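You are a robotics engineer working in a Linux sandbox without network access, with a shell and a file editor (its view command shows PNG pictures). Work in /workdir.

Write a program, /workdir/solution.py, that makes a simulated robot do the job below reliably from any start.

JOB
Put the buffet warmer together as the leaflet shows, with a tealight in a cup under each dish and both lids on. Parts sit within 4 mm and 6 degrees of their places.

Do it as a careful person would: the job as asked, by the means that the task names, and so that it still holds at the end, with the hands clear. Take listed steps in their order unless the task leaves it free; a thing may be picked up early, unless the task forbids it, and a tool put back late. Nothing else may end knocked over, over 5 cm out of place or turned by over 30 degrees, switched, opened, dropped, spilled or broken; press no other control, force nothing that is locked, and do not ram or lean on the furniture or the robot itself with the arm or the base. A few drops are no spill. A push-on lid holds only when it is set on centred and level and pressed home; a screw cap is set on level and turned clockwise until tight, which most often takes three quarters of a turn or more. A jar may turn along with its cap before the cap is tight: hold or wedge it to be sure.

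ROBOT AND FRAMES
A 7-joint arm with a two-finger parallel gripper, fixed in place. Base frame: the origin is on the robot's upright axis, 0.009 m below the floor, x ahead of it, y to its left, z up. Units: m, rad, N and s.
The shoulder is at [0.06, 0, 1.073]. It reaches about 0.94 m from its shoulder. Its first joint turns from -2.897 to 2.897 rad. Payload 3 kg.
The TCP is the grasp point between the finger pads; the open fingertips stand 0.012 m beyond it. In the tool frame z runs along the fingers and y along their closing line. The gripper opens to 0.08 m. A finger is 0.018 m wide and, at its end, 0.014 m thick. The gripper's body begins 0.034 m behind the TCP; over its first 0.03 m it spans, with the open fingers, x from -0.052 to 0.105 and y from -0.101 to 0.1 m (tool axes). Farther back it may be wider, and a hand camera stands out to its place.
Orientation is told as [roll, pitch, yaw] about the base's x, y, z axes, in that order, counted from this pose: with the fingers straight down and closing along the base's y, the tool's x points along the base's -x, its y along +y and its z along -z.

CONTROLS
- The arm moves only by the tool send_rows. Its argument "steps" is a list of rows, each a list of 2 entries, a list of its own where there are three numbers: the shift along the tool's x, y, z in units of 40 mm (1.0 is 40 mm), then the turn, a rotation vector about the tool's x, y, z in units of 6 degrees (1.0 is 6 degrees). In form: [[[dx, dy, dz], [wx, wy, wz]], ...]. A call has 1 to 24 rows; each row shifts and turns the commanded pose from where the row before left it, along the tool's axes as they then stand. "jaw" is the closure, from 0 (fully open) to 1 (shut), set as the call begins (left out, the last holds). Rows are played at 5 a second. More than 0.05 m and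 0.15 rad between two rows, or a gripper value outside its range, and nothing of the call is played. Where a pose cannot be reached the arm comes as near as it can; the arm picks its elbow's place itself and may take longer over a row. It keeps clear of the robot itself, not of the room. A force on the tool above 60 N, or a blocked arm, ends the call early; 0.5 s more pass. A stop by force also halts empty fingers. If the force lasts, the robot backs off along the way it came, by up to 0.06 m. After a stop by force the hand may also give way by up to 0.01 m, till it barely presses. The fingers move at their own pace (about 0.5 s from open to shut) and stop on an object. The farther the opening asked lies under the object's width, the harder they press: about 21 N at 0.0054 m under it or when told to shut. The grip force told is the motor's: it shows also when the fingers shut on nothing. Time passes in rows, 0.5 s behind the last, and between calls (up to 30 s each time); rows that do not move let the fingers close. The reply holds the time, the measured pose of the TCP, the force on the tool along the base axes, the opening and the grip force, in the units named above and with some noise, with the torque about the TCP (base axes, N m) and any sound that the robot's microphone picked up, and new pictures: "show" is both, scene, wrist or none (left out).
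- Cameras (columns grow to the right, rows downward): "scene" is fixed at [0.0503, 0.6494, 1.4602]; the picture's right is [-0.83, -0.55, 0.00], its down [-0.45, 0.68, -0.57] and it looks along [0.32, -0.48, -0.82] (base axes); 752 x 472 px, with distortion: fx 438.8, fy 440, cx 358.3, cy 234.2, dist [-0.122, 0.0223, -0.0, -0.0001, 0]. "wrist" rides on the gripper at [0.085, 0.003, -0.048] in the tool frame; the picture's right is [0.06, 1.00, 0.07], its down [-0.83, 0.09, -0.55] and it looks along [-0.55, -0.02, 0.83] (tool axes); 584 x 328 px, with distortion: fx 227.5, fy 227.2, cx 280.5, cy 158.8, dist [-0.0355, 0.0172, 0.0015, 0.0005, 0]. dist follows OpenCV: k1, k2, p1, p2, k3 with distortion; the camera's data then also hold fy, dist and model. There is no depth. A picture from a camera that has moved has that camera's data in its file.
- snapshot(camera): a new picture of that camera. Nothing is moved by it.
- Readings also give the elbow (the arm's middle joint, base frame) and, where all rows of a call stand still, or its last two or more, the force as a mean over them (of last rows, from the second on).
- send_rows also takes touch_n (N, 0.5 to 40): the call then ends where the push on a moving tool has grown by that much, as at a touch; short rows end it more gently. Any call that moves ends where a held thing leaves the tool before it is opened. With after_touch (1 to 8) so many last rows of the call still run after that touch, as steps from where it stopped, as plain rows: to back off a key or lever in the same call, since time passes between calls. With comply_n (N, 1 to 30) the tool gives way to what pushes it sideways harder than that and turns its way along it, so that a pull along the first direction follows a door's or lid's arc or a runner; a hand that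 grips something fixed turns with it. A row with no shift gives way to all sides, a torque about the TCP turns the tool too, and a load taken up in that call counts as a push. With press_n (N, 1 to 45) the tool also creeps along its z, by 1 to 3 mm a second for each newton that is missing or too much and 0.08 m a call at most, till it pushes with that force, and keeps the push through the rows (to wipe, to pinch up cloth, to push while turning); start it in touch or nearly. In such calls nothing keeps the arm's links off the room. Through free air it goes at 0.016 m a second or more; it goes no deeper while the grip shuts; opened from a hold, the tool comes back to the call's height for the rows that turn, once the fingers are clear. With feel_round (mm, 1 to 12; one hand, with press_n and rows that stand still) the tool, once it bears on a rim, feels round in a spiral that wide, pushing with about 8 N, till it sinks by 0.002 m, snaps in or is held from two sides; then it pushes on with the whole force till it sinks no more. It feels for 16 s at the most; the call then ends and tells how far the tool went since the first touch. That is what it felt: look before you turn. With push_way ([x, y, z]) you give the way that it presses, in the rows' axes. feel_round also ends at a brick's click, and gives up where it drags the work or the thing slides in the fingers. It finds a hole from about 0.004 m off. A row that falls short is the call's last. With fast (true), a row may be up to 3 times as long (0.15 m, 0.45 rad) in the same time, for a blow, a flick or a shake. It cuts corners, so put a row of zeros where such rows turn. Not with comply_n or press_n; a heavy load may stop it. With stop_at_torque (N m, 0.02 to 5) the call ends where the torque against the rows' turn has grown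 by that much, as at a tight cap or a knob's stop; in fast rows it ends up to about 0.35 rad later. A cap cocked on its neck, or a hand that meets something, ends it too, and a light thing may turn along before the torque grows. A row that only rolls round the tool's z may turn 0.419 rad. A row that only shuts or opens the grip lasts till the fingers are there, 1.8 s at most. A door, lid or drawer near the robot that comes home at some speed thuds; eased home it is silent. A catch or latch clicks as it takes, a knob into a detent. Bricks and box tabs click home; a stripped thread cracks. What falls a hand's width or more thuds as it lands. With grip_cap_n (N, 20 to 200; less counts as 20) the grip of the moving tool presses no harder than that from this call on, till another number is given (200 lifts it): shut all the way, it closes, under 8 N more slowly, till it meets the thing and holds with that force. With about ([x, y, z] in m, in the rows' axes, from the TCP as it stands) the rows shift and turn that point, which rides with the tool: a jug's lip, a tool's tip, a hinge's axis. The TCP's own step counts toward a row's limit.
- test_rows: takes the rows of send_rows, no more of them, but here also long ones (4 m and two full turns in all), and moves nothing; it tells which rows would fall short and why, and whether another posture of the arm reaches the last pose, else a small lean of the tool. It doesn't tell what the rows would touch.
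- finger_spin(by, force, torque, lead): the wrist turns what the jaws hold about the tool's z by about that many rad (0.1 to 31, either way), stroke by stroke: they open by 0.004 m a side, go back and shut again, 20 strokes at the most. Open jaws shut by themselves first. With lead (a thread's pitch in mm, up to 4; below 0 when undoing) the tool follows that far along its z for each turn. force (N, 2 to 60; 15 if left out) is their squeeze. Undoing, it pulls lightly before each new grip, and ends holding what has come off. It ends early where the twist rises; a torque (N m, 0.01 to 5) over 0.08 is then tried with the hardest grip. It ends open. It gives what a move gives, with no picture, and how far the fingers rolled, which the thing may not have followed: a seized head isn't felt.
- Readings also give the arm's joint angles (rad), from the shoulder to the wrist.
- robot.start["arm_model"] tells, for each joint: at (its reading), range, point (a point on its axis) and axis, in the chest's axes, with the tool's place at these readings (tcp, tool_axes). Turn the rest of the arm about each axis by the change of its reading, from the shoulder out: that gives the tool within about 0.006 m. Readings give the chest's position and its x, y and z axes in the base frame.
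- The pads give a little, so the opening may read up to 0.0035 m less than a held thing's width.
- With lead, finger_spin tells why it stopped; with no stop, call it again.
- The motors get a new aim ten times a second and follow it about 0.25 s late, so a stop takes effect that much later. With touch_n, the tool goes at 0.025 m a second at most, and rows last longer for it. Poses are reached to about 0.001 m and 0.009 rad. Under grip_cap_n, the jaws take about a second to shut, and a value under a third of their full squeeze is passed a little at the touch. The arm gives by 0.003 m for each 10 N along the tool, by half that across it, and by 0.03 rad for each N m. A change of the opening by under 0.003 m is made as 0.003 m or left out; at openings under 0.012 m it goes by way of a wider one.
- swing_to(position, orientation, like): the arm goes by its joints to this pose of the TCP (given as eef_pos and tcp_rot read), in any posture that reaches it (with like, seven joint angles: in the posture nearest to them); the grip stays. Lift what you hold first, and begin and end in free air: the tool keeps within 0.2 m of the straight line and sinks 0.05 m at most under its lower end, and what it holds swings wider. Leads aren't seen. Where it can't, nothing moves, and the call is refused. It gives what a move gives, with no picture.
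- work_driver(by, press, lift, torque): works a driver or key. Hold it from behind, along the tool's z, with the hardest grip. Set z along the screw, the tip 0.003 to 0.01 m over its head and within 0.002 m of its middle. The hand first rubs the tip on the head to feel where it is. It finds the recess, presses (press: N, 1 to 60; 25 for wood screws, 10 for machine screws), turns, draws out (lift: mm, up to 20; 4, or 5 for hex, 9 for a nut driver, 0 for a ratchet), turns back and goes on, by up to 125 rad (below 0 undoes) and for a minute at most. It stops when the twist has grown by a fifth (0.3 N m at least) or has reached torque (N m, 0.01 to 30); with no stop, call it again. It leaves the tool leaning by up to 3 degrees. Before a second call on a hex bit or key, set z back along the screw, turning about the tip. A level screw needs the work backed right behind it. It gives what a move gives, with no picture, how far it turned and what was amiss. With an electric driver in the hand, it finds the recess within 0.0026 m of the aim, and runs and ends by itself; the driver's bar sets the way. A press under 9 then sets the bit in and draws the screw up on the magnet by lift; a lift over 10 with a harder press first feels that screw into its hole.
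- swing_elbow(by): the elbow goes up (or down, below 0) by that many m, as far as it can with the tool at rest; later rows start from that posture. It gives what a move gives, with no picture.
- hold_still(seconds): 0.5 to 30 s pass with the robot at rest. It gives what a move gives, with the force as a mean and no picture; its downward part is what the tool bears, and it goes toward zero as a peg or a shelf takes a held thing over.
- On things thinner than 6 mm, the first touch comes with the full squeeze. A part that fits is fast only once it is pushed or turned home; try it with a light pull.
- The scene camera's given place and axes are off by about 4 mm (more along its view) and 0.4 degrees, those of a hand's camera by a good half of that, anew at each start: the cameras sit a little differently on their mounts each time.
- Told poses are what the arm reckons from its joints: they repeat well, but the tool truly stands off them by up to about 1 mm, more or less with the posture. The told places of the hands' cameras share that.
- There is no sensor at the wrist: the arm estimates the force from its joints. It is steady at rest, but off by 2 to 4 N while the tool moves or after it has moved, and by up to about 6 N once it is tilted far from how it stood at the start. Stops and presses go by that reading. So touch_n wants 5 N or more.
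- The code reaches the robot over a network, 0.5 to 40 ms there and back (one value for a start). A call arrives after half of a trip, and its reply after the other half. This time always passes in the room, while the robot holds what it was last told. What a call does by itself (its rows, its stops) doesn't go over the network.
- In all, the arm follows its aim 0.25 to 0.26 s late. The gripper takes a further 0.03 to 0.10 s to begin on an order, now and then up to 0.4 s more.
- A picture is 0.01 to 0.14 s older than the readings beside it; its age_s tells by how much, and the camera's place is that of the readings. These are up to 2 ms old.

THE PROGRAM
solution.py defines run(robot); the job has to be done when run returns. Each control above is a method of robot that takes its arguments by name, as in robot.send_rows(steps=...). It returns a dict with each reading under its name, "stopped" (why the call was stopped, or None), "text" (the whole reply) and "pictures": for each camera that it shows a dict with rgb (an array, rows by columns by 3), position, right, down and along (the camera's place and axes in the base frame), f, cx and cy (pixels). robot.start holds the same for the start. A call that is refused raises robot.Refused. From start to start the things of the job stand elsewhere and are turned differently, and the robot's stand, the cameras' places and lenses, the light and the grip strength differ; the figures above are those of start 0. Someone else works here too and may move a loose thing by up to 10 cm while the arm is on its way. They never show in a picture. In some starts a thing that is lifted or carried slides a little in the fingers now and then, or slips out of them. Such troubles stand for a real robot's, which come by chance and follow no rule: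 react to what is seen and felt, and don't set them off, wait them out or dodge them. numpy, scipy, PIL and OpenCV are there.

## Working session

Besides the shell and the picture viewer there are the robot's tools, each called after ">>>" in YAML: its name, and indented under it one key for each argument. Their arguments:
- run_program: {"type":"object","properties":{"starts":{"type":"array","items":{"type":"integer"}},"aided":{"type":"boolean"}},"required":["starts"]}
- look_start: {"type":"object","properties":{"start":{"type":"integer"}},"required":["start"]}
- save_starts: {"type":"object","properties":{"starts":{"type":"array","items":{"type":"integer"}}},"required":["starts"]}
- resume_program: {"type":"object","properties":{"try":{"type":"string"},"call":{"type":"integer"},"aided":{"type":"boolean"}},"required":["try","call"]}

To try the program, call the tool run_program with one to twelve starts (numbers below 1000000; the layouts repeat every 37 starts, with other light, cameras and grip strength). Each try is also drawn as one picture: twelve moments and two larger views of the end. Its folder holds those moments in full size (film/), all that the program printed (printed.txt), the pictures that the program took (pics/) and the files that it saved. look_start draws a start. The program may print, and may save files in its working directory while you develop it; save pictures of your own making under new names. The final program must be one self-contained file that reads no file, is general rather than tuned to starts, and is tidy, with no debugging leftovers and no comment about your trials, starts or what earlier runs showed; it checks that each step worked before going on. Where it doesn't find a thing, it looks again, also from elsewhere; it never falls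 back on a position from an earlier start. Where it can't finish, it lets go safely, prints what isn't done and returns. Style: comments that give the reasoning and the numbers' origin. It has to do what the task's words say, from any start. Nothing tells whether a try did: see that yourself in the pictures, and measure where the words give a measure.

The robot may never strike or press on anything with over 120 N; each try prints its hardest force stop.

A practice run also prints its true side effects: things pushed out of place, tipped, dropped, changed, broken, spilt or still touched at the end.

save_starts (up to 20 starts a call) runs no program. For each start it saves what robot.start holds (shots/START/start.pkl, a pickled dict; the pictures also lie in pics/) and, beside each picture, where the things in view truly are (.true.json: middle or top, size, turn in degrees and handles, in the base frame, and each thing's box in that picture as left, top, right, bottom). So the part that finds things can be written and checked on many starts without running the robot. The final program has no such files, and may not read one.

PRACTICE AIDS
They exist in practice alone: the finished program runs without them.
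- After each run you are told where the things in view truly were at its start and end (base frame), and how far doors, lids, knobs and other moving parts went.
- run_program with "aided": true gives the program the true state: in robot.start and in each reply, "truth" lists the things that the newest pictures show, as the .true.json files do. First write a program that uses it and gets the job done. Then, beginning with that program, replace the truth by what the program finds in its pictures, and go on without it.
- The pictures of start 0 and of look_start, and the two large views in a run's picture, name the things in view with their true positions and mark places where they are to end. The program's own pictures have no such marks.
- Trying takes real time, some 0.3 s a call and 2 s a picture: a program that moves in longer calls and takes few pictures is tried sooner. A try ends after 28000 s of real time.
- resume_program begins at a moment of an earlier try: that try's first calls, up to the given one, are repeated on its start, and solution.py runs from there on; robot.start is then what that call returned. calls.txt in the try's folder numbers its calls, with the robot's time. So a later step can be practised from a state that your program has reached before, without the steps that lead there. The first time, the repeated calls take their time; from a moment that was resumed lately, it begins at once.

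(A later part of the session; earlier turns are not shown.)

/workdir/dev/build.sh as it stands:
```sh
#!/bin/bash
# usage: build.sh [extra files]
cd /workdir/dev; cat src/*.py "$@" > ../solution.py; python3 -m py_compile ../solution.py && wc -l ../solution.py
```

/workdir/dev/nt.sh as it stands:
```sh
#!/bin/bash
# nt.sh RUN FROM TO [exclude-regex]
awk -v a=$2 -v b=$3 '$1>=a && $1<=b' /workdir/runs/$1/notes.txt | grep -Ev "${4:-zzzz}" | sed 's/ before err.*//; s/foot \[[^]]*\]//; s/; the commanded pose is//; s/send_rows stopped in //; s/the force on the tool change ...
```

```bash
cd /workdir/dev; cat src/50_plan.py
```

```text
# ---------------------------------------------------------------- planning

# The leaflet's steps, with lengths in mm. `places` are the seats in the carrier's frame, and `entry`
# is how far a part sinks into its seat. One that stops more than `slack` too high has caught on an
# edge. `ledge` is how high above its foot the fingertips have to stay to clear the carrier by 2 mm:
# fingers that rest on it would drag it along as they open.
Step = namedtuple("Step", "name count carrier places yaw entry slack ledge")
STEPS = {step.name: step for step in (
    Step("cup", 2, "base", ((57, 0, 9), (-57, 0, 9)), 0, 4, 3.2, 5),
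    Step("tealight", 2, "cup", ((0, 0, 3.8),), 0, 12, 3.2, 13),
    Step("panel", 2, "base", ((122, 0, 8.7), (-122, 0, 8.7)), np.pi / 2, 18, 7, 20),
    Step("frame", 1, "base", ((0, 0, 107.2),), 0, 10, 3.2, 0),
    Step("dish", 2, "frame", ((57, 0, -44.6), (-57, 0, -44.6)), 0, 47, 6.7, 49),
    Step("lid", 2, "dish", ((0, 0, 43.7),), 0, 6, 3.2, 8),
)}
# Opening fingers may tip a standing panel against its channel's wall; one that sinks the last bit stays upright.
PANEL_FALL = 2 * MM

# The hand's body stays over the height of the boards everywhere, and a load over that of the holders.
BOARD, HOLDERS = 8 * MM, 24 * MM
WRIST_RADIUS = 50 * MM
PINCHED_TAB = (0, 0, PANEL[2] + 4)      # on the line about which a panel swings when it is held by a tab
PULL_OPENING = 40 * MM      # fingers this far apart can turn a flat panel that they press on

# `hand` is the tool's pose in the part's frame.
Grip = namedtuple("Grip", "hand width opening cost")
# `tilt` is the turn from upright with which the part arrives, if one move cannot quite right it.
Plan = namedtuple("Plan", "part grip seat tilt cost")
TILT_COST = 8       # per radian; a cost of 1 stands for a tight or awkward, but workable move


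class Seat(namedtuple("Seat", "carrier place")):
    """A place on a carrier. It moves with that, but is always taken to be level."""

    @property
    def pose(self):
        return upright(self.carrier.pose.p, self.carrier.pose.yaw) @ self.place


def finger_boxes(opening):
    """Lower and upper corners of boxes around a finger, in tool axes with y taken unsigned."""
    boxes = [((-9, 0, -4), (9, 14, 12)), ((-10, 8, -10), (10, 18, -4)),
             ((-10, 12, -16), (10, 22, -10)), ((-11, 12, -34), (11, 26, -16))]
    return np.array(boxes) * MM + opening / 2 * Y


def body_boxes(camera):
    """The gripper's body in three tiers, the wrist, the block on its back, the stalk and the camera."""
    fixed = [((-21, 0, -50), (21, 102, -34)), ((-26, 0, -70), (26, 102, -50)),
             ((-32, 0, -105), (32, 102, -70)), ((-46, 0, -250), (46, 46, -102)),
             ((-52, 0, -84), (-30, 16, -44)), ((30, 0, -95), (80, 10, -62))]
    housing = np.array([((-10, 0, -30), (12, 21, 4)), ((12, 0, -30), (23, 21, -5))])
    return np.vstack([np.array(fixed) * MM, housing * MM + camera * (1, 0, 1)])


def distances(points, hand, boxes):
    """How near the points come to each of these boxes of the hand."""
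    local = hand.inv() @ points
    local[:, 1] = np.abs(local[:, 1])
    gaps = np.maximum(boxes[:, 0] - local[:, None], local[:, None] - boxes[:, 1])
    return norm(np.maximum(gaps, 0)).min(0, initial=1.0)


def tightness(gaps):
    """A cost for small gaps beside the fingers; steep under 2.5 mm, which sight and arm may use up."""
    return shortfall(gaps.min(), 0.5 * MM, 6 * MM) + sum(2 * shortfall(gap, 0.5 * MM, 2.5 * MM) for gap in gaps)


def hull_points(boxes):
    """Points on the lower faces of these boxes, on both sides of the hand."""
    points = np.vstack([lattice(np.linspace(a[0], b[0], 4), np.linspace(a[1], b[1], 4), b[2])
                        for a, b in boxes / MM])
    return np.vstack([points, points * (1, -1, 1)])


def tip_points(opening):
    reach = opening / 2 + 14 * MM
    return np.array(list(product((-9 * MM, 9 * MM), (-reach, 0, reach), (12 * MM,))))


def holds(name):
    """Where a part can be held: the fingertips' place (mm), the hand's yaw, the width and a cost."""
    around, both = np.radians(np.arange(0, 360, 10)), (0, np.pi)

    def across(width, *depths):
        # The pads are 18 mm wide, so they still cover the diameter from 6 mm off it.
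        return [(off * heading(yaw) + z * Z, yaw, width, cost + abs(off) / 12)
                for yaw, off, (z, cost) in product(around, (0, -6, 6), depths)]

    if name == "cup":           # as deep as the surface under it allows, or else by its wall
        walls = [(22.5 * heading(yaw + side + np.pi / 2) + 5 * Z, yaw, 4.5, 0.7) for yaw in around for side in both]
        return across(48, (2.5, 0)) + walls
    if name == "tealight":      # the tips must stay above the cup's rim, so it falls the last 4 mm
        return across(38, (10, 0), (15, 1.5))
    if name == "lid":
        return [((0, 0, 18), yaw, 23, 0) for yaw in around]
    if name == "panel":         # between the tabs; less deep where the other panel stands close
        return [((x, 0, z), yaw, 3, cost + abs(x) / 20) for yaw in both for x in (0, -10, 10)
                for z, cost in ((69, 0), (76, 0.1), (82, 0.4), (86, 1))]
    if name == "frame":         # across a handle, where the pads bear its weight without twisting
        return [((x, 0, 6), yaw + np.pi / 2, 8, 0) for yaw in both for x in (-136, 136)]
    # A dish is pinched across its rim, which is 13 mm wide with the wall.
    rims = [(48, 0, np.pi / 2), (-48, 0, np.pi / 2), (0, 56.5, 0), (0, -56.5, 0)]
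    return [((x, y, 41.5), yaw + along, 13, abs(y) / 200) for yaw in both for x, y, along in rims]


def standing_grips(part):
    """Leaning gains reach or room but costs accuracy."""
    for (tips, yaw, width, cost), lean in product(holds(part.name), np.radians(np.arange(-40, 41, 5))):
        centre = (np.array(tips) * part.scale + (12 * np.cos(lean) + 9 * abs(np.sin(lean))) * Z) * MM
        yield hand_pose(centre, yaw, lean), width, cost + 2.5 * abs(lean)


def rising_axis(pose):
    """A panel's own x, in the sense in which a turn about it stands the panel up."""
    return pose.R[:, 0] * np.copysign(1, np.cross(pose.R[:, 2], Z) @ pose.R[:, 0])


def tab_grips(part):
    """A fallen panel is wider than the jaws, so the pads' corners take it across a tab.

    With the hand leaning out over the tab by 45 degrees, as much the other way stands it up.
    """
    face = np.copysign(1, part.pose.R[2, 1]) * Y
    shoulder = Pose(PANEL[2] * MM * part.scale * Z, np.column_stack([Z, np.cross(face, Z), face]))
    pad = lattice(np.linspace(-9, 9, 73), 0, np.linspace(0, 12, 49))
    leans = np.radians((50, 45, 40, 35, 30, 0, -20, -40))
    for side, yaw, out, below in product((-1, 1), (0, np.pi), leans, (0.7, 1.5, 2.5, 4, 6, 8)):
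        hand = hand_pose(side * TAB[0] * MM * part.scale * Y, yaw, -out * np.cos(yaw))
        # The tab's straight side is only 7 mm long. To cover it, the pads go as far below the panel as
        # they can with a light press, and as near to its body as they can without landing on it.
        hand = hand.shifted(-((hand @ pad)[:, 2].min() + (PANEL[1] + below) * MM) * Z)
        low = (hand @ pad)[(hand @ pad)[:, 2] < (PANEL[1] - 0.5) * MM]
        yield shoulder @ hand.shifted((1.2 * MM - low[:, 0].min()) * X), 2 * TAB[1], 6 * 0.72 ** below


def tilts(part, hand):
    """The turns from upright with which a part can arrive in this grip, the smallest first.

    Low over a seat, the hand can lean 40 degrees toward its camera and 64 the other way.
    """
    lean = np.arctan2(-hand.R[2, 0], -hand.R[2, 2])
    limits = np.radians((40, 35, 30, 20, 0))
    rests = set(lean - np.clip(lean, -1.6 * limits, limits)) if is_overturned(part) else [0]
    return [rest * hand.R[:, 1] for rest in sorted(rests, key=abs)]


def is_overturned(part):
    return not part.shape.period and part.pose.tilt > 0.7


def righting_grips(part):
    """Grips across a level diameter of an overturned cup or tealight, about which the hand turns it."""
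    axis, lowest = part.pose.R[:, 2], part.foot()
    for yaw, lean in product(np.radians(np.arange(0, 360, 10)), np.radians(np.arange(-60, 41, 5))):
        hand = hand_pose(part.middle(), yaw, lean)
        skew = hand.R[:, 1] @ axis
        if abs(skew) < 0.15:
            hand = hand.turned(skew * np.cross(axis, hand.R[:, 1])) @ Pose(-7 * MM * Z)
            sunk = lowest + 1.5 * MM - (hand @ tip_points(0))[:, 2].min()
            hand = part.pose.inv() @ hand.shifted(max(0, sunk) * Z)
            yield hand, np.ptp(part.shape.skin[:, 0]) / MM, TILT_COST * norm(tilts(part, hand)[0])


def grips(part):
    """All grips of a part, the plainest first, each with the jaws 14 or 6 mm wider than the part."""
    ways = list(righting_grips(part) if is_overturned(part) else standing_grips(part))
    if part.name == "panel" and part.pose.tilt > 0.5:
        ways += tab_grips(part)
    return sorted((Grip(hand, width * MM * part.scale, (width * part.scale + spare) * MM, cost + (14 - spare) / 20)
                   for hand, width, cost in ways for spare in (14, 6)), key=lambda grip: grip.cost)


def release(part, hand, width, tilt):
    """Where, counted from its seat, a part has to be let go because it or the fingertips can go no lower."""
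    pose = Pose().turned(tilt, part.pose.inv() @ part.middle())
    fall = max(-part.moved_to(pose).foot(), PANEL_FALL * (part.name == "panel"),
               STEPS[part.name].ledge * MM * part.scale - (pose @ hand @ tip_points(width))[:, 2].min())
    if part.name != "dish":
        return pose.shifted(fall * Z)
    # Swinging out of the pinch, a dish would jolt the frame sideways; so its far rim rests first.
    out = unit(hand.p * (1, 1, 0)).round()
    near_rim, far_rim = ((side * out * FLANGE[:3] + FLANGE[3] * Z) * MM * part.scale for side in (1, -1))
    return Pose().turned(np.cross(out, Z) * fall / norm(near_rim - far_rim), far_rim)


class Planner:
    """Chooses grips and heights of travel that keep the hand clear of all but the part in question."""

    def __init__(self, scene, part=None):
        self.arm, self.table = scene.arm, scene.table
        obstacles = scene.others(part) + scene.fixtures
        self.points = np.vstack([other.skin() for other in obstacles] + [np.zeros((0, 3))])
        self.plates = [(other.pose.inv(), np.array(half[:3]) * MM * other.scale) for other in obstacles
                       for name, half in (("base", BASE_HALF), ("board", BOARD_HALF)) if other.name == name]
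        self.boards = [other for other in scene.fixtures if other.name == "board"]
        self.body = body_boxes(self.arm.camera)
        self.hull = hull_points(self.body)

    def headroom(self, points):
        """How high the points are over the table, or over a plate that they come within 2 mm of."""
        ground = np.full(len(points), self.table)
        for into, size in self.plates:
            ground[(np.abs(into @ points)[:, :2] < size[:2] + 2 * MM).all(1)] = self.table + size[2]
        return (points[:, 2] - ground).min()

    def cost(self, hand, opening, bound, fingers_up=0.0):
        """How tight and awkward a pose of the hand is. The count is given up at the bound."""
        near = self.points[norm(self.points - hand @ (-0.1 * Z)) < 0.17]
        terms = (
            lambda: 0.06 * (self.arm.spin(hand) - bearing(hand.p - self.arm.shoulder)) ** 2,
            lambda: 3 * shortfall(self.headroom(hand @ tip_points(opening)), -2 * MM, 1.5 * MM),
            lambda: 2 * shortfall((hand @ self.hull)[:, 2].min() - self.table - BOARD, 1.5 * MM, 20 * MM),
            lambda: 2 * shortfall(distances(near, hand, self.body).min(), 2 * MM, 12 * MM),
            lambda: tightness(distances(near, hand.shifted(fingers_up * Z), finger_boxes(opening))),
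            lambda: self.arm.strain(hand),
            lambda: 2 * shortfall(self.cloud.query(self.arm.wrist_balls(hand))[0].min() - WRIST_RADIUS, 0, 20 * MM))
        total = 0.0
        for term in terms:
            total += term()
            if total >= bound:
                return np.inf
        return total

    def best(self, part, seats, tried=(), bound=np.inf, given=None):
        """The cheapest way, if any, to put the part on one of the seats: in the given grip, or one not yet tried."""
        best = None
        period = part.shape.period or np.pi / 6
        seats = [Seat(carrier, place @ upright((0, 0, 0), yaw))
                 for carrier, place in seats for yaw in np.arange(0, 6.28, period)]
        for grip in [given] if given else grips(part):
            if grip.cost >= bound:
                break
            hand = part.pose @ grip.hand
            # A tilted part is best taken across its level diameter.
            cost = grip.cost + 2 * abs(hand.R[2, 1])
            cost += sum(norm(hand.p - old.p) < 0.015 and abs(hand.R[:, 1] @ old.R[:, 1]) > 0.8 for old in tried)
            cost += self.cost(hand, grip.opening, bound - cost)
            options = tilts(part, grip.hand) if cost < bound else []
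            for tilt in options:
                landing = release(part, grip.hand, grip.width, tilt) @ grip.hand
                for seat in seats:
                    total = cost + TILT_COST * (norm(tilt) - norm(options[0]))
                    total += self.cost(seat.pose @ landing, grip.width + 10 * MM, bound - total, 7 * MM)
                    if total < bound and self.can_carry(hand, seat.pose @ landing):
                        best, bound = Plan(part, grip, seat, tilt, total), total
        return best

    def lay_byes(self, panel, seats):
        """The best ways to lay a panel across the empty holders, to stand it up in a seat from there."""
        costs = {}
        lying = Pose(np.array([0, PANEL[2] / 2, PANEL[1]]) * MM * panel.scale, turn(np.pi / 2 * X))
        for board, yaw in product(self.boards, np.radians(np.arange(0, 360, 15))):
            place = Seat(board, upright(np.array(HOLDERS_TOP) * MM * board.scale, yaw) @ lying)
            plan = self.best(panel.moved_to(place.pose), seats, bound=min(costs.values(), default=np.inf) + 1)
            if plan:
                costs[place] = plan.cost
        return [place for place, cost in costs.items() if cost < min(costs.values()) + 1]

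    def pull(self, panel, seats):
        """Poses of the hand, if any, that drag a fallen panel a short way to where it is well gripped.

        The search goes breadth first, in steps of 20 mm and 20 degrees along the panel's own sides.
        """
        seats = seats + self.lay_byes(panel, seats)
        start = upright(panel.middle(), bearing(panel.pose.R[:, 2]))
        # The fingertips' lowest edges press on both sides of the panel's middle.
        hands = [hand_pose(np.zeros(3), yaw, lean) @ Pose(-MM * (9 * np.sign(lean) * X + 12 * Z))
                 for lean in (0, 0.5, -0.5) for yaw in np.radians(np.arange(0, 360, 30))]
        # A graze of 4 mm only turns the panel aside.
        core = Part("panel", panel.pose @ Pose(4 * MM * Z), panel.scale * (1 - 4 / PANEL[0]))
        queue, seen = [((0, 0, 0), [], dict.fromkeys(hands, 0))], {(0, 0, 0)}
        path, bound = [], np.inf
        for cell, track, costs in islice(queue, 600):
            place = start @ upright((20 * MM * cell[0], 20 * MM * cell[1], 0), np.radians(20 * cell[2]))
            motion = place @ start.inv()
            # Whatever would come to be over the panel is in its way.
            if track and core.blocks(*(motion.inv() @ (self.points - low * Z) for low in (3 * MM, 1)), 0).any():
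                continue
            costs = {hand: max(cost, self.cost(place @ hand, PULL_OPENING, 3)) for hand, cost in costs.items()}
            costs = {hand: cost for hand, cost in costs.items() if cost < np.inf}
            toll = 0.25 * len(track)
            plan = costs and track and self.best(panel.moved_to(motion @ panel.pose), seats, bound=bound - toll)
            if plan:
                path, bound = [stop @ min(costs, key=costs.get) for stop in track + [place]], plan.cost + toll
            for step in (X, Y, Z, -X, -Y, -Z) if costs else ():
                if tuple(cell + step) not in seen:
                    seen.add(tuple(cell + step))
                    queue.append((tuple(cell + step), track + [place], costs))
        return path

    def raising(self, panel, hand):
        """Poses, if any, that raise a panel by its tab while its foot stays down.

        The hand turns along with it as far as it can; by the rest, the tab turns between the pads.
        """
        foot, tab, axis = panel.pose.p, panel.at(*PINCHED_TAB), rising_axis(panel.pose)
        angle = np.arctan2(np.cross(panel.pose.R[:, 2], Z) @ axis, panel.pose.R[2, 2])
        for rest in np.linspace(0, 1, 11):
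            way = [hand.turned(-rest * swing * axis, tab).turned(swing * axis, foot)
                   for swing in np.linspace(0, angle, 23)]
            if (self.arm.strain(way[-1]) < 0.5
                    and all(distances(self.points, pose, self.body).min() > 3 * MM for pose in way)):
                return way
        return []

    def can_carry(self, a, b):
        height = max(a.p[2], b.p[2]) + 0.1
        way = self.arm.between(a.at_height(height), b.at_height(height), 0.1, 0.4)
        return all(self.arm.strain(pose) < np.inf for pose in way)

    def travel_height(self, a, b, load=np.zeros((0, 3))):
        """The least height of the tool at which it and its load pass 25 mm over everything."""
        riders = np.vstack([self.hull, tip_points(self.arm.opening), load])
        height = self.table
        for pose in [a] + self.arm.between(a, b, 0.02, 0.1):
            points = np.vstack([pose @ riders, self.arm.wrist_balls(pose) - WRIST_RADIUS * Z])
            under = np.full(len(points), self.table + HOLDERS)
            pairs = cKDTree(points[:, :2]).sparse_distance_matrix(self.plan_view, 0.03, output_type="ndarray")
            np.maximum.at(under, pairs["i"], self.points[pairs["j"], 2])
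            height = max(height, np.max(under - points[:, 2]) + pose.p[2] + 25 * MM)
        return height

    @cached_property
    def cloud(self):
        return cKDTree(self.points)

    @cached_property
    def plan_view(self):
        return cKDTree(self.points[:, :2])
```

```bash
cd /workdir/dev; ./nt.sh 043_start119 0 90 "tealight|cup|frame|track" | head -60; ./build.sh x_log.py
```

```text
  2 STOCK
 10 stock: missing [] [('panel','err [-0.5,0.1,0.5] tilt 83.4/84'),('panel','err [-0.8,-0.3,0.3] tilt 90.1/90')] 8s
 15 PICK panel cost 1.07 [-31.5,5.4,105.2] lean [ 0. 60. -0.] q [ 0.8   0.79  0.    1.66  0.19  0.29 -0.33] ('base',0)
 27   held 0.0201 27.1 [ 0.7    0.674  0.108  2.073  0.827 -0.005 -1.03 ]
 29   in hand panel [-5.8,0.0,-3.0] [-0.8 20.2  0.5]  0.0201 err [-1.3,-0.1,-1.1] tilt 63.0/63
 32   in hand panel [-1.4,0.2,-1.2] [-0.1  9.5 -0.1]  0.0201 err [-0.4,-0.0,0.1] tilt 9.2/9
 34   in hand panel [-0.2,-0.1,-0.4] [ 0.1 -0.1  0.1]  0.0201 err [-0.1,0.1,-0.1] tilt 0.2/0
 41   down True [-0.5,-0.2,-1.1] [ 0.8 -0.8  0.7]
 50   seat panel [0.6,-0.0,0.7] tilt 0.2 yaw 0.1
 55 PICK panel cost 4.38 [31.5,11.4,97.2] lean [  0. 110.  -0.] q [ 0.57  0.73  0.    1.84 -0.09  0.7  -0.33] ('board',0)
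 64   held 0.0197 27.0 [ 0.958  0.789 -0.408  1.833  0.368  0.723 -0.618]
 66   in hand panel [-3.7,-0.2,-1.2] [ 0.5 20.7  0.1]  0.0197 err [-0.6,-0.6,0.2] tilt 81.7/82
 68   in hand panel [-9.3,0.4,-0.9] [ 1.9 45.   0.1]  0.0197 err [-1.2,-1.2,0.3] tilt 36.6/37
 70   in hand panel [-5.5,0.6,-1.5] [ 0.9 24.8 -0.6]  0.0197 err [-0.7,-0.1,-0.7] tilt 39.0/39
 73   in hand panel [-0.5,0.0,-0.2] [-0.1  1.  -0.2]  0.0197 err [0.0,-0.3,-0.1] tilt 1.3/1
 75   down True [0.3,-0.4,-1.7] [-0.8  1.3 -1.9]
 84   seat panel [-0.1,0.2,-0.0] tilt 0.1 yaw -0.2
 87 c -0,-0,z16 1,1,z16|t 0,0,z25 1,-1,z25|p 0,1,z63 0,-2,z63|f -30,-178,z14|d -296,30,z34 -364,-112,z34|l -131,-29,z25t5 -222,-140,z25
2169 ../solution.py
```

>>> run_program:
  starts: [126,127,128,129,130,148,149,150,151,152,153,154]
  aided: true

```text
start 126: the program ran to its end; ended at 699 s after 403 calls; force stops 0; side effects: none; picture: runs/044_start126/film.png
truly, at the start (base frame, m): warmer base middle [0.545, 0.344, 0.745], turned -54.0 degrees; top frame middle [0.412, 0.271, 0.747], turned -53.0 degrees; side panel middle [0.697, 0.141, 0.791], turned 116.0 degrees; burner cup middle [0.567, 0.141, 0.748], turned -174.0 degrees; tealight middle [0.659, -0.031, 0.744], turned -74.0 degrees; small steel dish middle [0.308, 0.722, 0.764], turned -172.0 degrees; small steel lid middle [0.176, 0.642, 0.756], turned 26.0 degrees; side panel middle [0.766, 0.157, 0.791], turned 123.0 degrees; burner cup middle [0.588, 0.048, 0.748], turned -21.0 degrees; tealight middle [0.835, -0.026, 0.744], turned 9.0 degrees; small steel dish middle [0.375, 0.565, 0.764], turned 70.0 degrees; small steel lid middle [0.231, 0.462, 0.756], turned 84.0 degrees; slotted board middle [0.67, 0.111, 0.744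], turned -63.0 degrees
truly, at the end (base frame, m): warmer base middle [0.545, 0.344, 0.745], turned -54.0 degrees; top frame middle [0.545, 0.344, 0.847], turned -54.0 degrees; side panel middle [0.613, 0.251, 0.792], turned -144.0 degrees; small steel dish middle [0.576, 0.301, 0.815], turned 126.0 degrees; small steel lid middle [0.576, 0.3, 0.849], turned -55.0 degrees; side panel middle [0.479, 0.437, 0.792], turned -144.0 degrees; small steel dish middle [0.514, 0.387, 0.815], turned 126.0 degrees; small steel lid middle [0.514, 0.387, 0.849], turned 126.0 degrees; slotted board middle [0.67, 0.111, 0.744], turned -63.0 degrees; buffet warmer leaflet middle [0.746, 0.542, 0.865], turned -41.0 degrees
400 The buffet warmer is complete.
403 c 0,1,z17 1,1,z17|t 1,-0,z24 1,0,z24|p 1,0,z63 1,1,z63|f 0,0,z121|d -1,-0,z87 1,0,z87|l 0,-1,z123 1,0,z123

start 127: the program ran to its end; ended at 878 s after 526 calls; force stops 0; side effects: none; picture: runs/044_start127/film.png
truly, at the start (base frame, m): warmer base middle [0.62, 0.535, 0.755], turned 132.0 degrees; top frame middle [0.473, 0.422, 0.757], turned -56.0 degrees; side panel middle [0.767, 0.311, 0.803], turned -80.0 degrees; burner cup middle [0.614, 0.284, 0.758], turned -36.0 degrees; tealight middle [0.697, 0.289, 0.762], turned -92.0 degrees; small steel dish middle [0.361, 0.838, 0.775], turned -51.0 degrees; small steel lid middle [0.226, 0.772, 0.767], turned 157.0 degrees; side panel middle [0.791, 0.336, 0.803], turned 119.0 degrees; burner cup middle [0.707, 0.155, 0.75], turned 13.0 degrees; tealight middle [0.832, 0.24, 0.759], turned -18.0 degrees; small steel dish middle [0.454, 0.727, 0.775], turned 116.0 degrees; small steel lid middle [0.319, 0.657, 0.767], turned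 -47.0 degrees
truly, at the end (base frame, m): warmer base middle [0.62, 0.535, 0.755], turned 132.0 degrees; top frame middle [0.619, 0.535, 0.86], turned -48.0 degrees; side panel middle [0.699, 0.448, 0.804], turned -138.0 degrees; burner cup middle [0.582, 0.576, 0.759], turned -84.0 degrees; tealight middle [0.657, 0.495, 0.767], turned -79.0 degrees; small steel dish middle [0.657, 0.494, 0.827], turned -49.0 degrees; small steel lid middle [0.582, 0.574, 0.862], turned 132.0 degrees; side panel middle [0.54, 0.622, 0.804], turned -138.0 degrees; burner cup middle [0.657, 0.495, 0.759], turned 86.0 degrees; tealight middle [0.582, 0.576, 0.767], turned 149.0 degrees; small steel dish middle [0.582, 0.574, 0.827], turned 132.0 degrees; small steel lid middle [0.656, 0.494, 0.862], turned -49.0 degrees; serving board middle [0.349, 0.743, 0.747], turned -51.0 degrees; buffet warmer leaflet middle [0.836, 0.671, 0.875], turned -45.0 degrees
523 The buffet warmer is complete.
526 c 1,1,z18 0,-1,z18|t 0,-1,z26 1,1,z26|p 0,-0,z64 1,1,z64|f 1,1,z122|d -0,-0,z88 -1,2,z88|l -1,2,z124 0,1,z124

start 128: the program ran to its end; ended at 919 s after 521 calls; force stops 0; side effects: none; picture: runs/044_start128/film.png
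truly, at the start (base frame, m): warmer base middle [0.488, 0.48, 0.756], turned -59.0 degrees; top frame middle [0.338, 0.386, 0.758], turned -53.0 degrees; side panel middle [0.642, 0.249, 0.802], turned -18.0 degrees; burner cup middle [0.502, 0.206, 0.759], turned -26.0 degrees; tealight middle [0.71, 0.162, 0.755], turned -45.0 degrees; small steel dish middle [0.215, 0.832, 0.775], turned -102.0 degrees; small steel lid middle [0.09, 0.657, 0.767], turned -178.0 degrees; side panel middle [0.675, 0.287, 0.802], turned 132.0 degrees; burner cup middle [0.589, 0.143, 0.759], turned 130.0 degrees; tealight middle [0.609, 0.355, 0.759], turned 145.0 degrees; small steel dish middle [0.287, 0.665, 0.775], turned 158.0 degrees; small steel lid middle [0.176, 0.532, 0.767], turned 54.0 degrees; serving board middle [0.191, 0.664, 0.747], turned -48.0 degrees
truly, at the end (base frame, m): warmer base middle [0.488, 0.48, 0.756], turned -59.0 degrees; top frame middle [0.487, 0.479, 0.858], turned -59.0 degrees; side panel middle [0.547, 0.382, 0.803], turned 31.0 degrees; burner cup middle [0.515, 0.435, 0.76], turned -16.0 degrees; small steel dish middle [0.46, 0.524, 0.826], turned -59.0 degrees; small steel lid middle [0.515, 0.434, 0.859], turned 121.0 degrees; side panel middle [0.429, 0.577, 0.803], turned -149.0 degrees; burner cup middle [0.46, 0.526, 0.76], turned -160.0 degrees; small steel dish middle [0.514, 0.434, 0.826], turned 121.0 degrees; small steel lid middle [0.459, 0.525, 0.859], turned -59.0 degrees; serving board middle [0.191, 0.664, 0.747], turned -48.0 degrees; buffet warmer leaflet middle [0.665, 0.71, 0.876], turned -56.0 degrees
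45 Setback: the part slipped out of the fingers.
99 Setback: the cup has been moved.
136 Setback: the part slipped out of the fingers.
518 The buffet warmer is complete.
521 c -1,-0,z17 -1,-0,z17|t 0,-1,z25 -1,0,z25|p 0,0,z63 1,-1,z63|f 0,-1,z122|d 1,-1,z88 -1,-1,z88|l 0,-1,z123 -0,-2,z123

start 129: the program ran to its end; ended at 748 s after 414 calls; force stops 0; side effects: none; picture: runs/044_start129/film.png
truly, at the start (base frame, m): warmer base middle [0.511, 0.477, 0.745], turned -46.0 degrees; top frame middle [0.403, 0.345, 0.747], turned -45.0 degrees; side panel middle [0.679, 0.249, 0.792], turned 118.0 degrees; burner cup middle [0.797, 0.194, 0.74], turned -168.0 degrees; tealight middle [0.592, 0.295, 0.749], turned 51.0 degrees; small steel dish middle [0.243, 0.768, 0.764], turned 143.0 degrees; small steel lid middle [0.341, 0.647, 0.756], turned -79.0 degrees; side panel middle [0.734, 0.288, 0.792], turned 103.0 degrees; burner cup middle [0.637, 0.22, 0.748], turned 146.0 degrees; tealight middle [0.71, 0.151, 0.748], turned -33.0 degrees; small steel dish middle [0.254, 0.528, 0.764], turned 52.0 degrees; small steel lid middle [0.158, 0.648, 0.756], turned -83.0 degrees; slotted board middle [0.659, 0.235, 0.744], turned -49.0 degrees
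truly, at the end (base frame, m): warmer base middle [0.511, 0.477, 0.745], turned -46.0 degrees; top frame middle [0.511, 0.476, 0.849], turned -46.0 degrees; side panel middle [0.43, 0.562, 0.793], turned -136.0 degrees; burner cup middle [0.549, 0.437, 0.749], turned 119.0 degrees; small steel dish middle [0.473, 0.518, 0.817], turned 134.0 degrees; small steel lid middle [0.549, 0.437, 0.851], turned -46.0 degrees; side panel middle [0.593, 0.393, 0.793], turned 44.0 degrees; burner cup middle [0.473, 0.516, 0.749], turned -144.0 degrees; small steel dish middle [0.548, 0.438, 0.817], turned -46.0 degrees; small steel lid middle [0.473, 0.518, 0.851], turned -46.0 degrees; serving board middle [0.254, 0.649, 0.736], turned -44.0 degrees; buffet warmer leaflet middle [0.719, 0.656, 0.865], turned -48.0 degrees
190 Setback: the part slipped out of the fingers.
411 The buffet warmer is complete.
414 c 0,-0,z18 0,-0,z18|t 1,-1,z25 -1,-0,z25|p -0,1,z63 0,1,z63|f 1,-1,z122|d -1,1,z88 -1,-0,z88|l 0,-0,z124 -1,1,z124

start 130: the program ran to its end; ended at 772 s after 430 calls; force stops 0; side effects: none; picture: runs/044_start130/film.png
truly, at the start (base frame, m): warmer base middle [0.586, 0.429, 0.75], turned -56.0 degrees; top frame middle [0.451, 0.314, 0.752], turned -45.0 degrees; side panel middle [0.744, 0.202, 0.796], turned 132.0 degrees; burner cup middle [0.571, 0.18, 0.751], turned -87.0 degrees; tealight middle [0.822, 0.141, 0.749], turned -18.0 degrees; small steel dish middle [0.207, 0.695, 0.769], turned 115.0 degrees; small steel lid middle [0.345, 0.718, 0.761], turned 115.0 degrees; side panel middle [0.765, 0.212, 0.796], turned 131.0 degrees; burner cup middle [0.682, 0.052, 0.752], turned 0.0 degrees; tealight middle [0.747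, 0.089, 0.753], turned -21.0 degrees; small steel dish middle [0.437, 0.584, 0.769], turned 105.0 degrees; small steel lid middle [0.288, 0.529, 0.761], turned -152.0 degrees; serving board middle [0.342, 0.627, 0.742], turned -62.0 degrees
truly, at the end (base frame, m): warmer base middle [0.586, 0.429, 0.75], turned -56.0 degrees; top frame middle [0.587, 0.429, 0.851], turned -56.0 degrees; side panel middle [0.523, 0.524, 0.797], turned -146.0 degrees; burner cup middle [0.557, 0.472, 0.754], turned 32.0 degrees; tealight middle [0.557, 0.473, 0.761], turned 88.0 degrees; small steel dish middle [0.556, 0.472, 0.82], turned 124.0 degrees; small steel lid middle [0.556, 0.472, 0.853], turned 124.0 degrees; side panel middle [0.65, 0.335, 0.797], turned -146.0 degrees; burner cup middle [0.616, 0.385, 0.754], turned 89.0 degrees; tealight middle [0.615, 0.385, 0.761], turned 67.0 degrees; small steel dish middle [0.616, 0.383, 0.82], turned 124.0 degrees; small steel lid middle [0.617, 0.384, 0.853], turned 124.0 degrees; serving board middle [0.342, 0.627, 0.742], turned -62.0 degrees; buffet warmer leaflet middle [0.822, 0.506, 0.87], turned -55.0 degrees
427 The buffet warmer is complete.
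430 c 1,0,z17 0,0,z17|t 0,1,z25 -0,-1,z25|p -0,1,z63 -0,0,z63|f 1,1,z121|d 1,-1,z88 2,-1,z88|l 1,-1,z123 2,1,z123

start 148: the program ran to its end; ended at 783 s after 442 calls; force stops 0; side effects: none; picture: runs/044_start148/film.png
truly, at the start (base frame, m): warmer base middle [0.691, 0.434, 0.763], turned -55.0 degrees; top frame middle [0.548, 0.332, 0.764], turned -49.0 degrees; side panel middle [0.82, 0.205, 0.811], turned 123.0 degrees; burner cup middle [0.689, 0.145, 0.765], turned -16.0 degrees; tealight middle [0.762, 0.183, 0.769], turned -140.0 degrees; small steel dish middle [0.407, 0.769, 0.782], turned 46.0 degrees; small steel lid middle [0.326, 0.633, 0.773], turned 140.0 degrees; side panel middle [0.835, 0.227, 0.811], turned 122.0 degrees; burner cup middle [0.727, 0.094, 0.765], turned -95.0 degrees; tealight middle [0.809, 0.119, 0.769], turned 62.0 degrees; small steel dish middle [0.513, 0.646, 0.782], turned -108.0 degrees; small steel lid middle [0.424, 0.534, 0.773], turned -12.0 degrees; slotted board middle [0.778, 0.177, 0.761], turned -57.0 degrees
truly, at the end (base frame, m): warmer base middle [0.691, 0.434, 0.763], turned -55.0 degrees; top frame middle [0.691, 0.434, 0.87], turned -55.0 degrees; side panel middle [0.622, 0.534, 0.812], turned -145.0 degrees; burner cup middle [0.659, 0.481, 0.766], turned 11.0 degrees; small steel dish middle [0.722, 0.387, 0.837], turned -55.0 degrees; small steel lid middle [0.66, 0.48, 0.872], turned 125.0 degrees; side panel middle [0.761, 0.334, 0.812], turned -145.0 degrees; burner cup middle [0.724, 0.387, 0.766], turned -69.0 degrees; small steel dish middle [0.659, 0.479, 0.837], turned -55.0 degrees; small steel lid middle [0.723, 0.387, 0.872], turned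 -54.0 degrees; slotted board middle [0.778, 0.177, 0.761], turned -57.0 degrees; buffet warmer leaflet middle [0.937, 0.584, 0.882], turned -50.0 degrees
148 Setback: the tealight has been moved.
439 The buffet warmer is complete.
442 c -0,1,z17 1,0,z17|t 1,0,z25 1,0,z25|p -0,1,z63 1,-0,z63|f 0,0,z122|d -0,-2,z89 1,-0,z89|l 1,1,z124 0,-1,z124

start 149: the program ran to its end; ended at 891 s after 483 calls; force stops 0; side effects: none; picture: runs/044_start149/film.png
truly, at the start (base frame, m): warmer base middle [0.422, 0.577, 0.751], turned -42.0 degrees; top frame middle [0.31, 0.436, 0.753], turned -35.0 degrees; side panel middle [0.621, 0.392, 0.798], turned 150.0 degrees; burner cup middle [0.532, 0.308, 0.754], turned 34.0 degrees; tealight middle [0.59, 0.34, 0.758], turned 152.0 degrees; small steel dish middle [0.097, 0.783, 0.771], turned 6.0 degrees; small steel lid middle [0.005, 0.664, 0.763], turned 156.0 degrees; side panel middle [0.658, 0.408, 0.798], turned 163.0 degrees; burner cup middle [0.61, 0.236, 0.754], turned 130.0 degrees; tealight middle [0.634, 0.297, 0.758], turned 45.0 degrees; small steel dish middle [0.215, 0.708, 0.771], turned 157.0 degrees; small steel lid middle [0.091, 0.577, 0.763], turned -38.0 degrees; serving board middle [0.105, 0.692, 0.743], turned -44.0 degrees; slotted board middle [0.597, 0.35, 0.75], turned -30.0 degrees
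truly, at the end (base frame, m): warmer base middle [0.422, 0.577, 0.751], turned -42.0 degrees; top frame middle [0.422, 0.578, 0.855], turned -42.0 degrees; side panel middle [0.336, 0.655, 0.799], turned -132.0 degrees; burner cup middle [0.381, 0.613, 0.755], turned 80.0 degrees; tealight middle [0.382, 0.612, 0.762], turned 154.0 degrees; small steel dish middle [0.461, 0.541, 0.822], turned -42.0 degrees; small steel lid middle [0.382, 0.614, 0.856], turned 138.0 degrees; side panel middle [0.509, 0.5, 0.799], turned -132.0 degrees; burner cup middle [0.463, 0.541, 0.755], turned 121.0 degrees; tealight middle [0.463, 0.541, 0.762], turned 20.0 degrees; small steel dish middle [0.383, 0.614, 0.822], turned -42.0 degrees; small steel lid middle [0.461, 0.541, 0.856], turned -42.0 degrees; serving board middle [0.105, 0.692, 0.743], turned -44.0 degrees; buffet warmer leaflet middle [0.667, 0.694, 0.871], turned -50.0 degrees
35 Setback: the cup has been moved.
96 Setback: the part slipped out of the fingers.
364 Setback: the part slipped out of the fingers.
480 The buffet warmer is complete.
483 c -0,-1,z17 0,1,z17|t 1,-1,z24 0,1,z24|p 0,0,z63 -0,1,z63|f -1,1,z122|d -1,-1,z87 1,1,z87|l -0,1,z123 -1,-1,z123

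start 150: the program ran to its end; ended at 702 s after 396 calls; force stops 0; side effects: none; picture: runs/044_start150/film.png
truly, at the start (base frame, m): warmer base middle [0.536, 0.436, 0.76], turned -56.0 degrees; top frame middle [0.413, 0.312, 0.762], turned -51.0 degrees; side panel middle [0.682, 0.221, 0.809], turned 170.0 degrees; burner cup middle [0.59, 0.196, 0.763], turned -26.0 degrees; tealight middle [0.76, 0.099, 0.759], turned -172.0 degrees; small steel dish middle [0.223, 0.703, 0.78], turned 134.0 degrees; small steel lid middle [0.072, 0.612, 0.771], turned -169.0 degrees; side panel middle [0.711, 0.261, 0.809], turned 145.0 degrees; burner cup middle [0.632, 0.098, 0.763], turned 26.0 degrees; tealight middle [0.64, 0.183, 0.767], turned 40.0 degrees; small steel dish middle [0.335, 0.582, 0.78], turned -156.0 degrees; small steel lid middle [0.197, 0.47, 0.771], turned 127.0 degrees; slotted board middle [0.653, 0.18, 0.759], turned -35.0 degrees
truly, at the end (base frame, m): warmer base middle [0.536, 0.436, 0.76], turned -56.0 degrees; top frame middle [0.536, 0.437, 0.867], turned -56.0 degrees; side panel middle [0.602, 0.335, 0.81], turned -146.0 degrees; burner cup middle [0.567, 0.389, 0.764], turned 3.0 degrees; small steel dish middle [0.505, 0.482, 0.834], turned 123.0 degrees; small steel lid middle [0.567, 0.391, 0.869], turned 124.0 degrees; side panel middle [0.469, 0.536, 0.81], turned -146.0 degrees; burner cup middle [0.505, 0.483, 0.764], turned 65.0 degrees; small steel dish middle [0.567, 0.391, 0.834], turned 123.0 degrees; small steel lid middle [0.506, 0.483, 0.869], turned 123.0 degrees; serving board middle [0.222, 0.582, 0.751], turned -48.0 degrees; buffet warmer leaflet middle [0.73, 0.578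, 0.88], turned -53.0 degrees
393 The buffet warmer is complete.
396 c -0,-1,z17 0,1,z17|t 0,-1,z25 -1,-1,z25|p -0,-2,z64 0,0,z64|f -1,1,z121|d 1,0,z88 -2,1,z88|l -2,1,z123 1,1,z123

start 151: the program ran to its end; ended at 908 s after 536 calls; force stops 0; side effects: none; picture: runs/044_start151/film.png
truly, at the start (base frame, m): warmer base middle [0.526, 0.47, 0.754], turned -67.0 degrees; top frame middle [0.399, 0.34, 0.756], turned -57.0 degrees; side panel middle [0.678, 0.23, 0.803], turned 152.0 degrees; burner cup middle [0.516, 0.196, 0.757], turned -142.0 degrees; tealight middle [0.575, 0.224, 0.761], turned 144.0 degrees; small steel dish middle [0.233, 0.768, 0.774], turned 52.0 degrees; small steel lid middle [0.125, 0.668, 0.766], turned -169.0 degrees; side panel middle [0.706, 0.269, 0.803], turned 129.0 degrees; burner cup middle [0.641, 0.059, 0.749], turned -51.0 degrees; tealight middle [0.765, 0.16, 0.753], turned -16.0 degrees; small steel dish middle [0.35, 0.685, 0.774], turned 140.0 degrees; small steel lid middle [0.236, 0.583, 0.766], turned 144.0 degrees; slotted board middle [0.628, 0.206, 0.753], turned -51.0 degrees
truly, at the end (base frame, m): warmer base middle [0.526, 0.47, 0.754], turned -67.0 degrees; top frame middle [0.526, 0.471, 0.863], turned -68.0 degrees; side panel middle [0.573, 0.358, 0.804], turned -157.0 degrees; burner cup middle [0.548, 0.418, 0.758], turned -72.0 degrees; tealight middle [0.548, 0.417, 0.766], turned -178.0 degrees; small steel dish middle [0.505, 0.523, 0.829], turned 112.0 degrees; small steel lid middle [0.505, 0.523, 0.864], turned 112.0 degrees; side panel middle [0.479, 0.583, 0.804], turned -157.0 degrees; burner cup middle [0.503, 0.522, 0.758], turned 28.0 degrees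; small steel dish middle [0.547, 0.418, 0.829], turned 112.0 degrees; small steel lid middle [0.548, 0.418, 0.864], turned 113.0 degrees; serving board middle [0.236, 0.676, 0.745], turned -42.0 degrees; buffet warmer leaflet middle [0.8, 0.58, 0.874], turned -56.0 degrees
79 Setback: the part slipped out of the fingers.
533 The buffet warmer is complete.
536 c -0,-0,z17 -0,-1,z17|t 1,-0,z25 0,-2,z25|p -0,-0,z63 -1,1,z63|f -1,0,z122|d -0,1,z88 -1,-1,z88|l -0,1,z123 -0,-0,z123

start 152: the program ran to its end; ended at 785 s after 439 calls; force stops 0; side effects: none; picture: runs/044_start152/film.png
truly, at the start (base frame, m): warmer base middle [0.556, 0.573, 0.754], turned -49.0 degrees; top frame middle [0.427, 0.445, 0.755], turned -57.0 degrees; side panel middle [0.711, 0.361, 0.801], turned 129.0 degrees; burner cup middle [0.826, 0.278, 0.748], turned 6.0 degrees; tealight middle [0.666, 0.362, 0.76], turned 150.0 degrees; small steel dish middle [0.153, 0.737, 0.773], turned 169.0 degrees; small steel lid middle [0.262, 0.632, 0.765], turned 140.0 degrees; side panel middle [0.749, 0.392, 0.801], turned 129.0 degrees; burner cup middle [0.584, 0.305, 0.756], turned 98.0 degrees; tealight middle [0.712, 0.189, 0.752], turned 72.0 degrees; small steel dish middle [0.283, 0.816, 0.773], turned 51.0 degrees; small steel lid middle [0.383, 0.722, 0.765], turned -51.0 degrees; serving board middle [0.288, 0.73, 0.744], turned -51.0 degrees
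truly, at the end (base frame, m): warmer base middle [0.556, 0.573, 0.754], turned -49.0 degrees; top frame middle [0.556, 0.573, 0.86], turned -49.0 degrees; side panel middle [0.634, 0.482, 0.802], turned -139.0 degrees; burner cup middle [0.593, 0.531, 0.757], turned -13.0 degrees; tealight middle [0.593, 0.531, 0.765], turned 127.0 degrees; small steel dish middle [0.519, 0.615, 0.826], turned 131.0 degrees; small steel lid middle [0.52, 0.615, 0.861], turned 131.0 degrees; side panel middle [0.478, 0.663, 0.802], turned -139.0 degrees; burner cup middle [0.519, 0.615, 0.757], turned -145.0 degrees; tealight middle [0.519, 0.615, 0.765], turned 127.0 degrees; small steel dish middle [0.593, 0.53, 0.826], turned -49.0 degrees; small steel lid middle [0.593, 0.53, 0.861], turned -49.0 degrees; serving board middle [0.288, 0.73, 0.744], turned -51.0 degrees; buffet warmer leaflet middle [0.756, 0.747, 0.873], turned -66.0 degrees
46 Setback: the part slipped out of the fingers.
436 The buffet warmer is complete.
439 c 0,0,z17 -0,-0,z17|t 0,0,z26 -0,-0,z26|p 0,-1,z63 0,0,z63|f 0,0,z123|d -0,-0,z88 1,-0,z88|l 0,0,z124 1,-0,z124

start 153: the program ran to its end; ended at 735 s after 407 calls; force stops 0; side effects: none; picture: runs/044_start153/film.png
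truly, at the start (base frame, m): warmer base middle [0.521, 0.58, 0.758], turned -46.0 degrees; top frame middle [0.378, 0.45, 0.759], turned -44.0 degrees; side panel middle [0.676, 0.352, 0.804], turned -22.0 degrees; burner cup middle [0.521, 0.319, 0.76], turned -116.0 degrees; tealight middle [0.761, 0.269, 0.756], turned 79.0 degrees; small steel dish middle [0.239, 0.646, 0.776], turned 112.0 degrees; small steel lid middle [0.247, 0.843, 0.768], turned -74.0 degrees; side panel middle [0.712, 0.382, 0.804], turned 129.0 degrees; burner cup middle [0.597, 0.252, 0.76], turned 116.0 degrees; tealight middle [0.659, 0.255, 0.764], turned 32.0 degrees; small steel dish middle [0.353, 0.723, 0.776], turned -149.0 degrees; small steel lid middle [0.129, 0.756, 0.768], turned -60.0 degrees; slotted board middle [0.639, 0.322, 0.756], turned -51.0 degrees
truly, at the end (base frame, m): warmer base middle [0.521, 0.58, 0.758], turned -46.0 degrees; top frame middle [0.522, 0.579, 0.86], turned -46.0 degrees; side panel middle [0.602, 0.498, 0.805], turned 44.0 degrees; small steel dish middle [0.485, 0.617, 0.828], turned 134.0 degrees; small steel lid middle [0.56, 0.541, 0.861], turned -46.0 degrees; side panel middle [0.442, 0.663, 0.805], turned -136.0 degrees; small steel dish middle [0.559, 0.541, 0.828], turned 134.0 degrees; small steel lid middle [0.485, 0.618, 0.861], turned -46.0 degrees; serving board middle [0.242, 0.752, 0.749], turned -51.0 degrees; buffet warmer leaflet middle [0.74, 0.62, 0.878], turned -49.0 degrees
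404 The buffet warmer is complete.
407 c 1,-0,z17 1,0,z17|t -0,0,z24 -0,1,z24|p 0,1,z64 0,1,z64|f 1,0,z122|d 2,-0,z88 1,0,z88|l 1,1,z123 1,1,z123

start 154: the program ran to its end; ended at 764 s after 421 calls; force stops 0; side effects: none; picture: runs/044_start154/film.png
truly, at the start (base frame, m): warmer base middle [0.49, 0.44, 0.755], turned -41.0 degrees; top frame middle [0.346, 0.361, 0.757], turned -40.0 degrees; side panel middle [0.614, 0.217, 0.801], turned 114.0 degrees; burner cup middle [0.492, 0.199, 0.757], turned 36.0 degrees; tealight middle [0.547, 0.185, 0.761], turned -113.0 degrees; small steel dish middle [0.275, 0.825, 0.772], turned 139.0 degrees; small steel lid middle [0.083, 0.649, 0.765], turned 87.0 degrees; side panel middle [0.674, 0.243, 0.801], turned 124.0 degrees; burner cup middle [0.649, 0.1, 0.75], turned 47.0 degrees; tealight middle [0.718, 0.139, 0.754], turned 166.0 degrees; small steel dish middle [0.317, 0.661, 0.774], turned 68.0 degrees; small steel lid middle [0.173, 0.539, 0.765], turned 125.0 degrees; slotted board middle [0.589, 0.2, 0.754], turned -56.0 degrees
truly, at the end (base frame, m): warmer base middle [0.49, 0.44, 0.755], turned -41.0 degrees; top frame middle [0.49, 0.44, 0.858], turned -41.0 degrees; side panel middle [0.577, 0.364, 0.802], turned -131.0 degrees; small steel dish middle [0.53, 0.405, 0.825], turned -41.0 degrees; small steel lid middle [0.53, 0.405, 0.859], turned -41.0 degrees; side panel middle [0.404, 0.516, 0.802], turned -131.0 degrees; small steel dish middle [0.45, 0.476, 0.825], turned -41.0 degrees; small steel lid middle [0.45, 0.475, 0.859], turned 139.0 degrees; slotted board middle [0.589, 0.2, 0.754], turned -56.0 degrees; buffet warmer leaflet middle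 [0.713, 0.642, 0.875], turned -53.0 degrees
342 Setback: the lid has been moved.
418 The buffet warmer is complete.
421 c 1,-0,z17 -0,1,z17|t -0,-0,z25 1,-0,z25|p 0,-0,z64 0,1,z64|f 0,0,z123|d -1,-0,z88 -0,1,z88|l -1,-0,z124 1,0,z124
```

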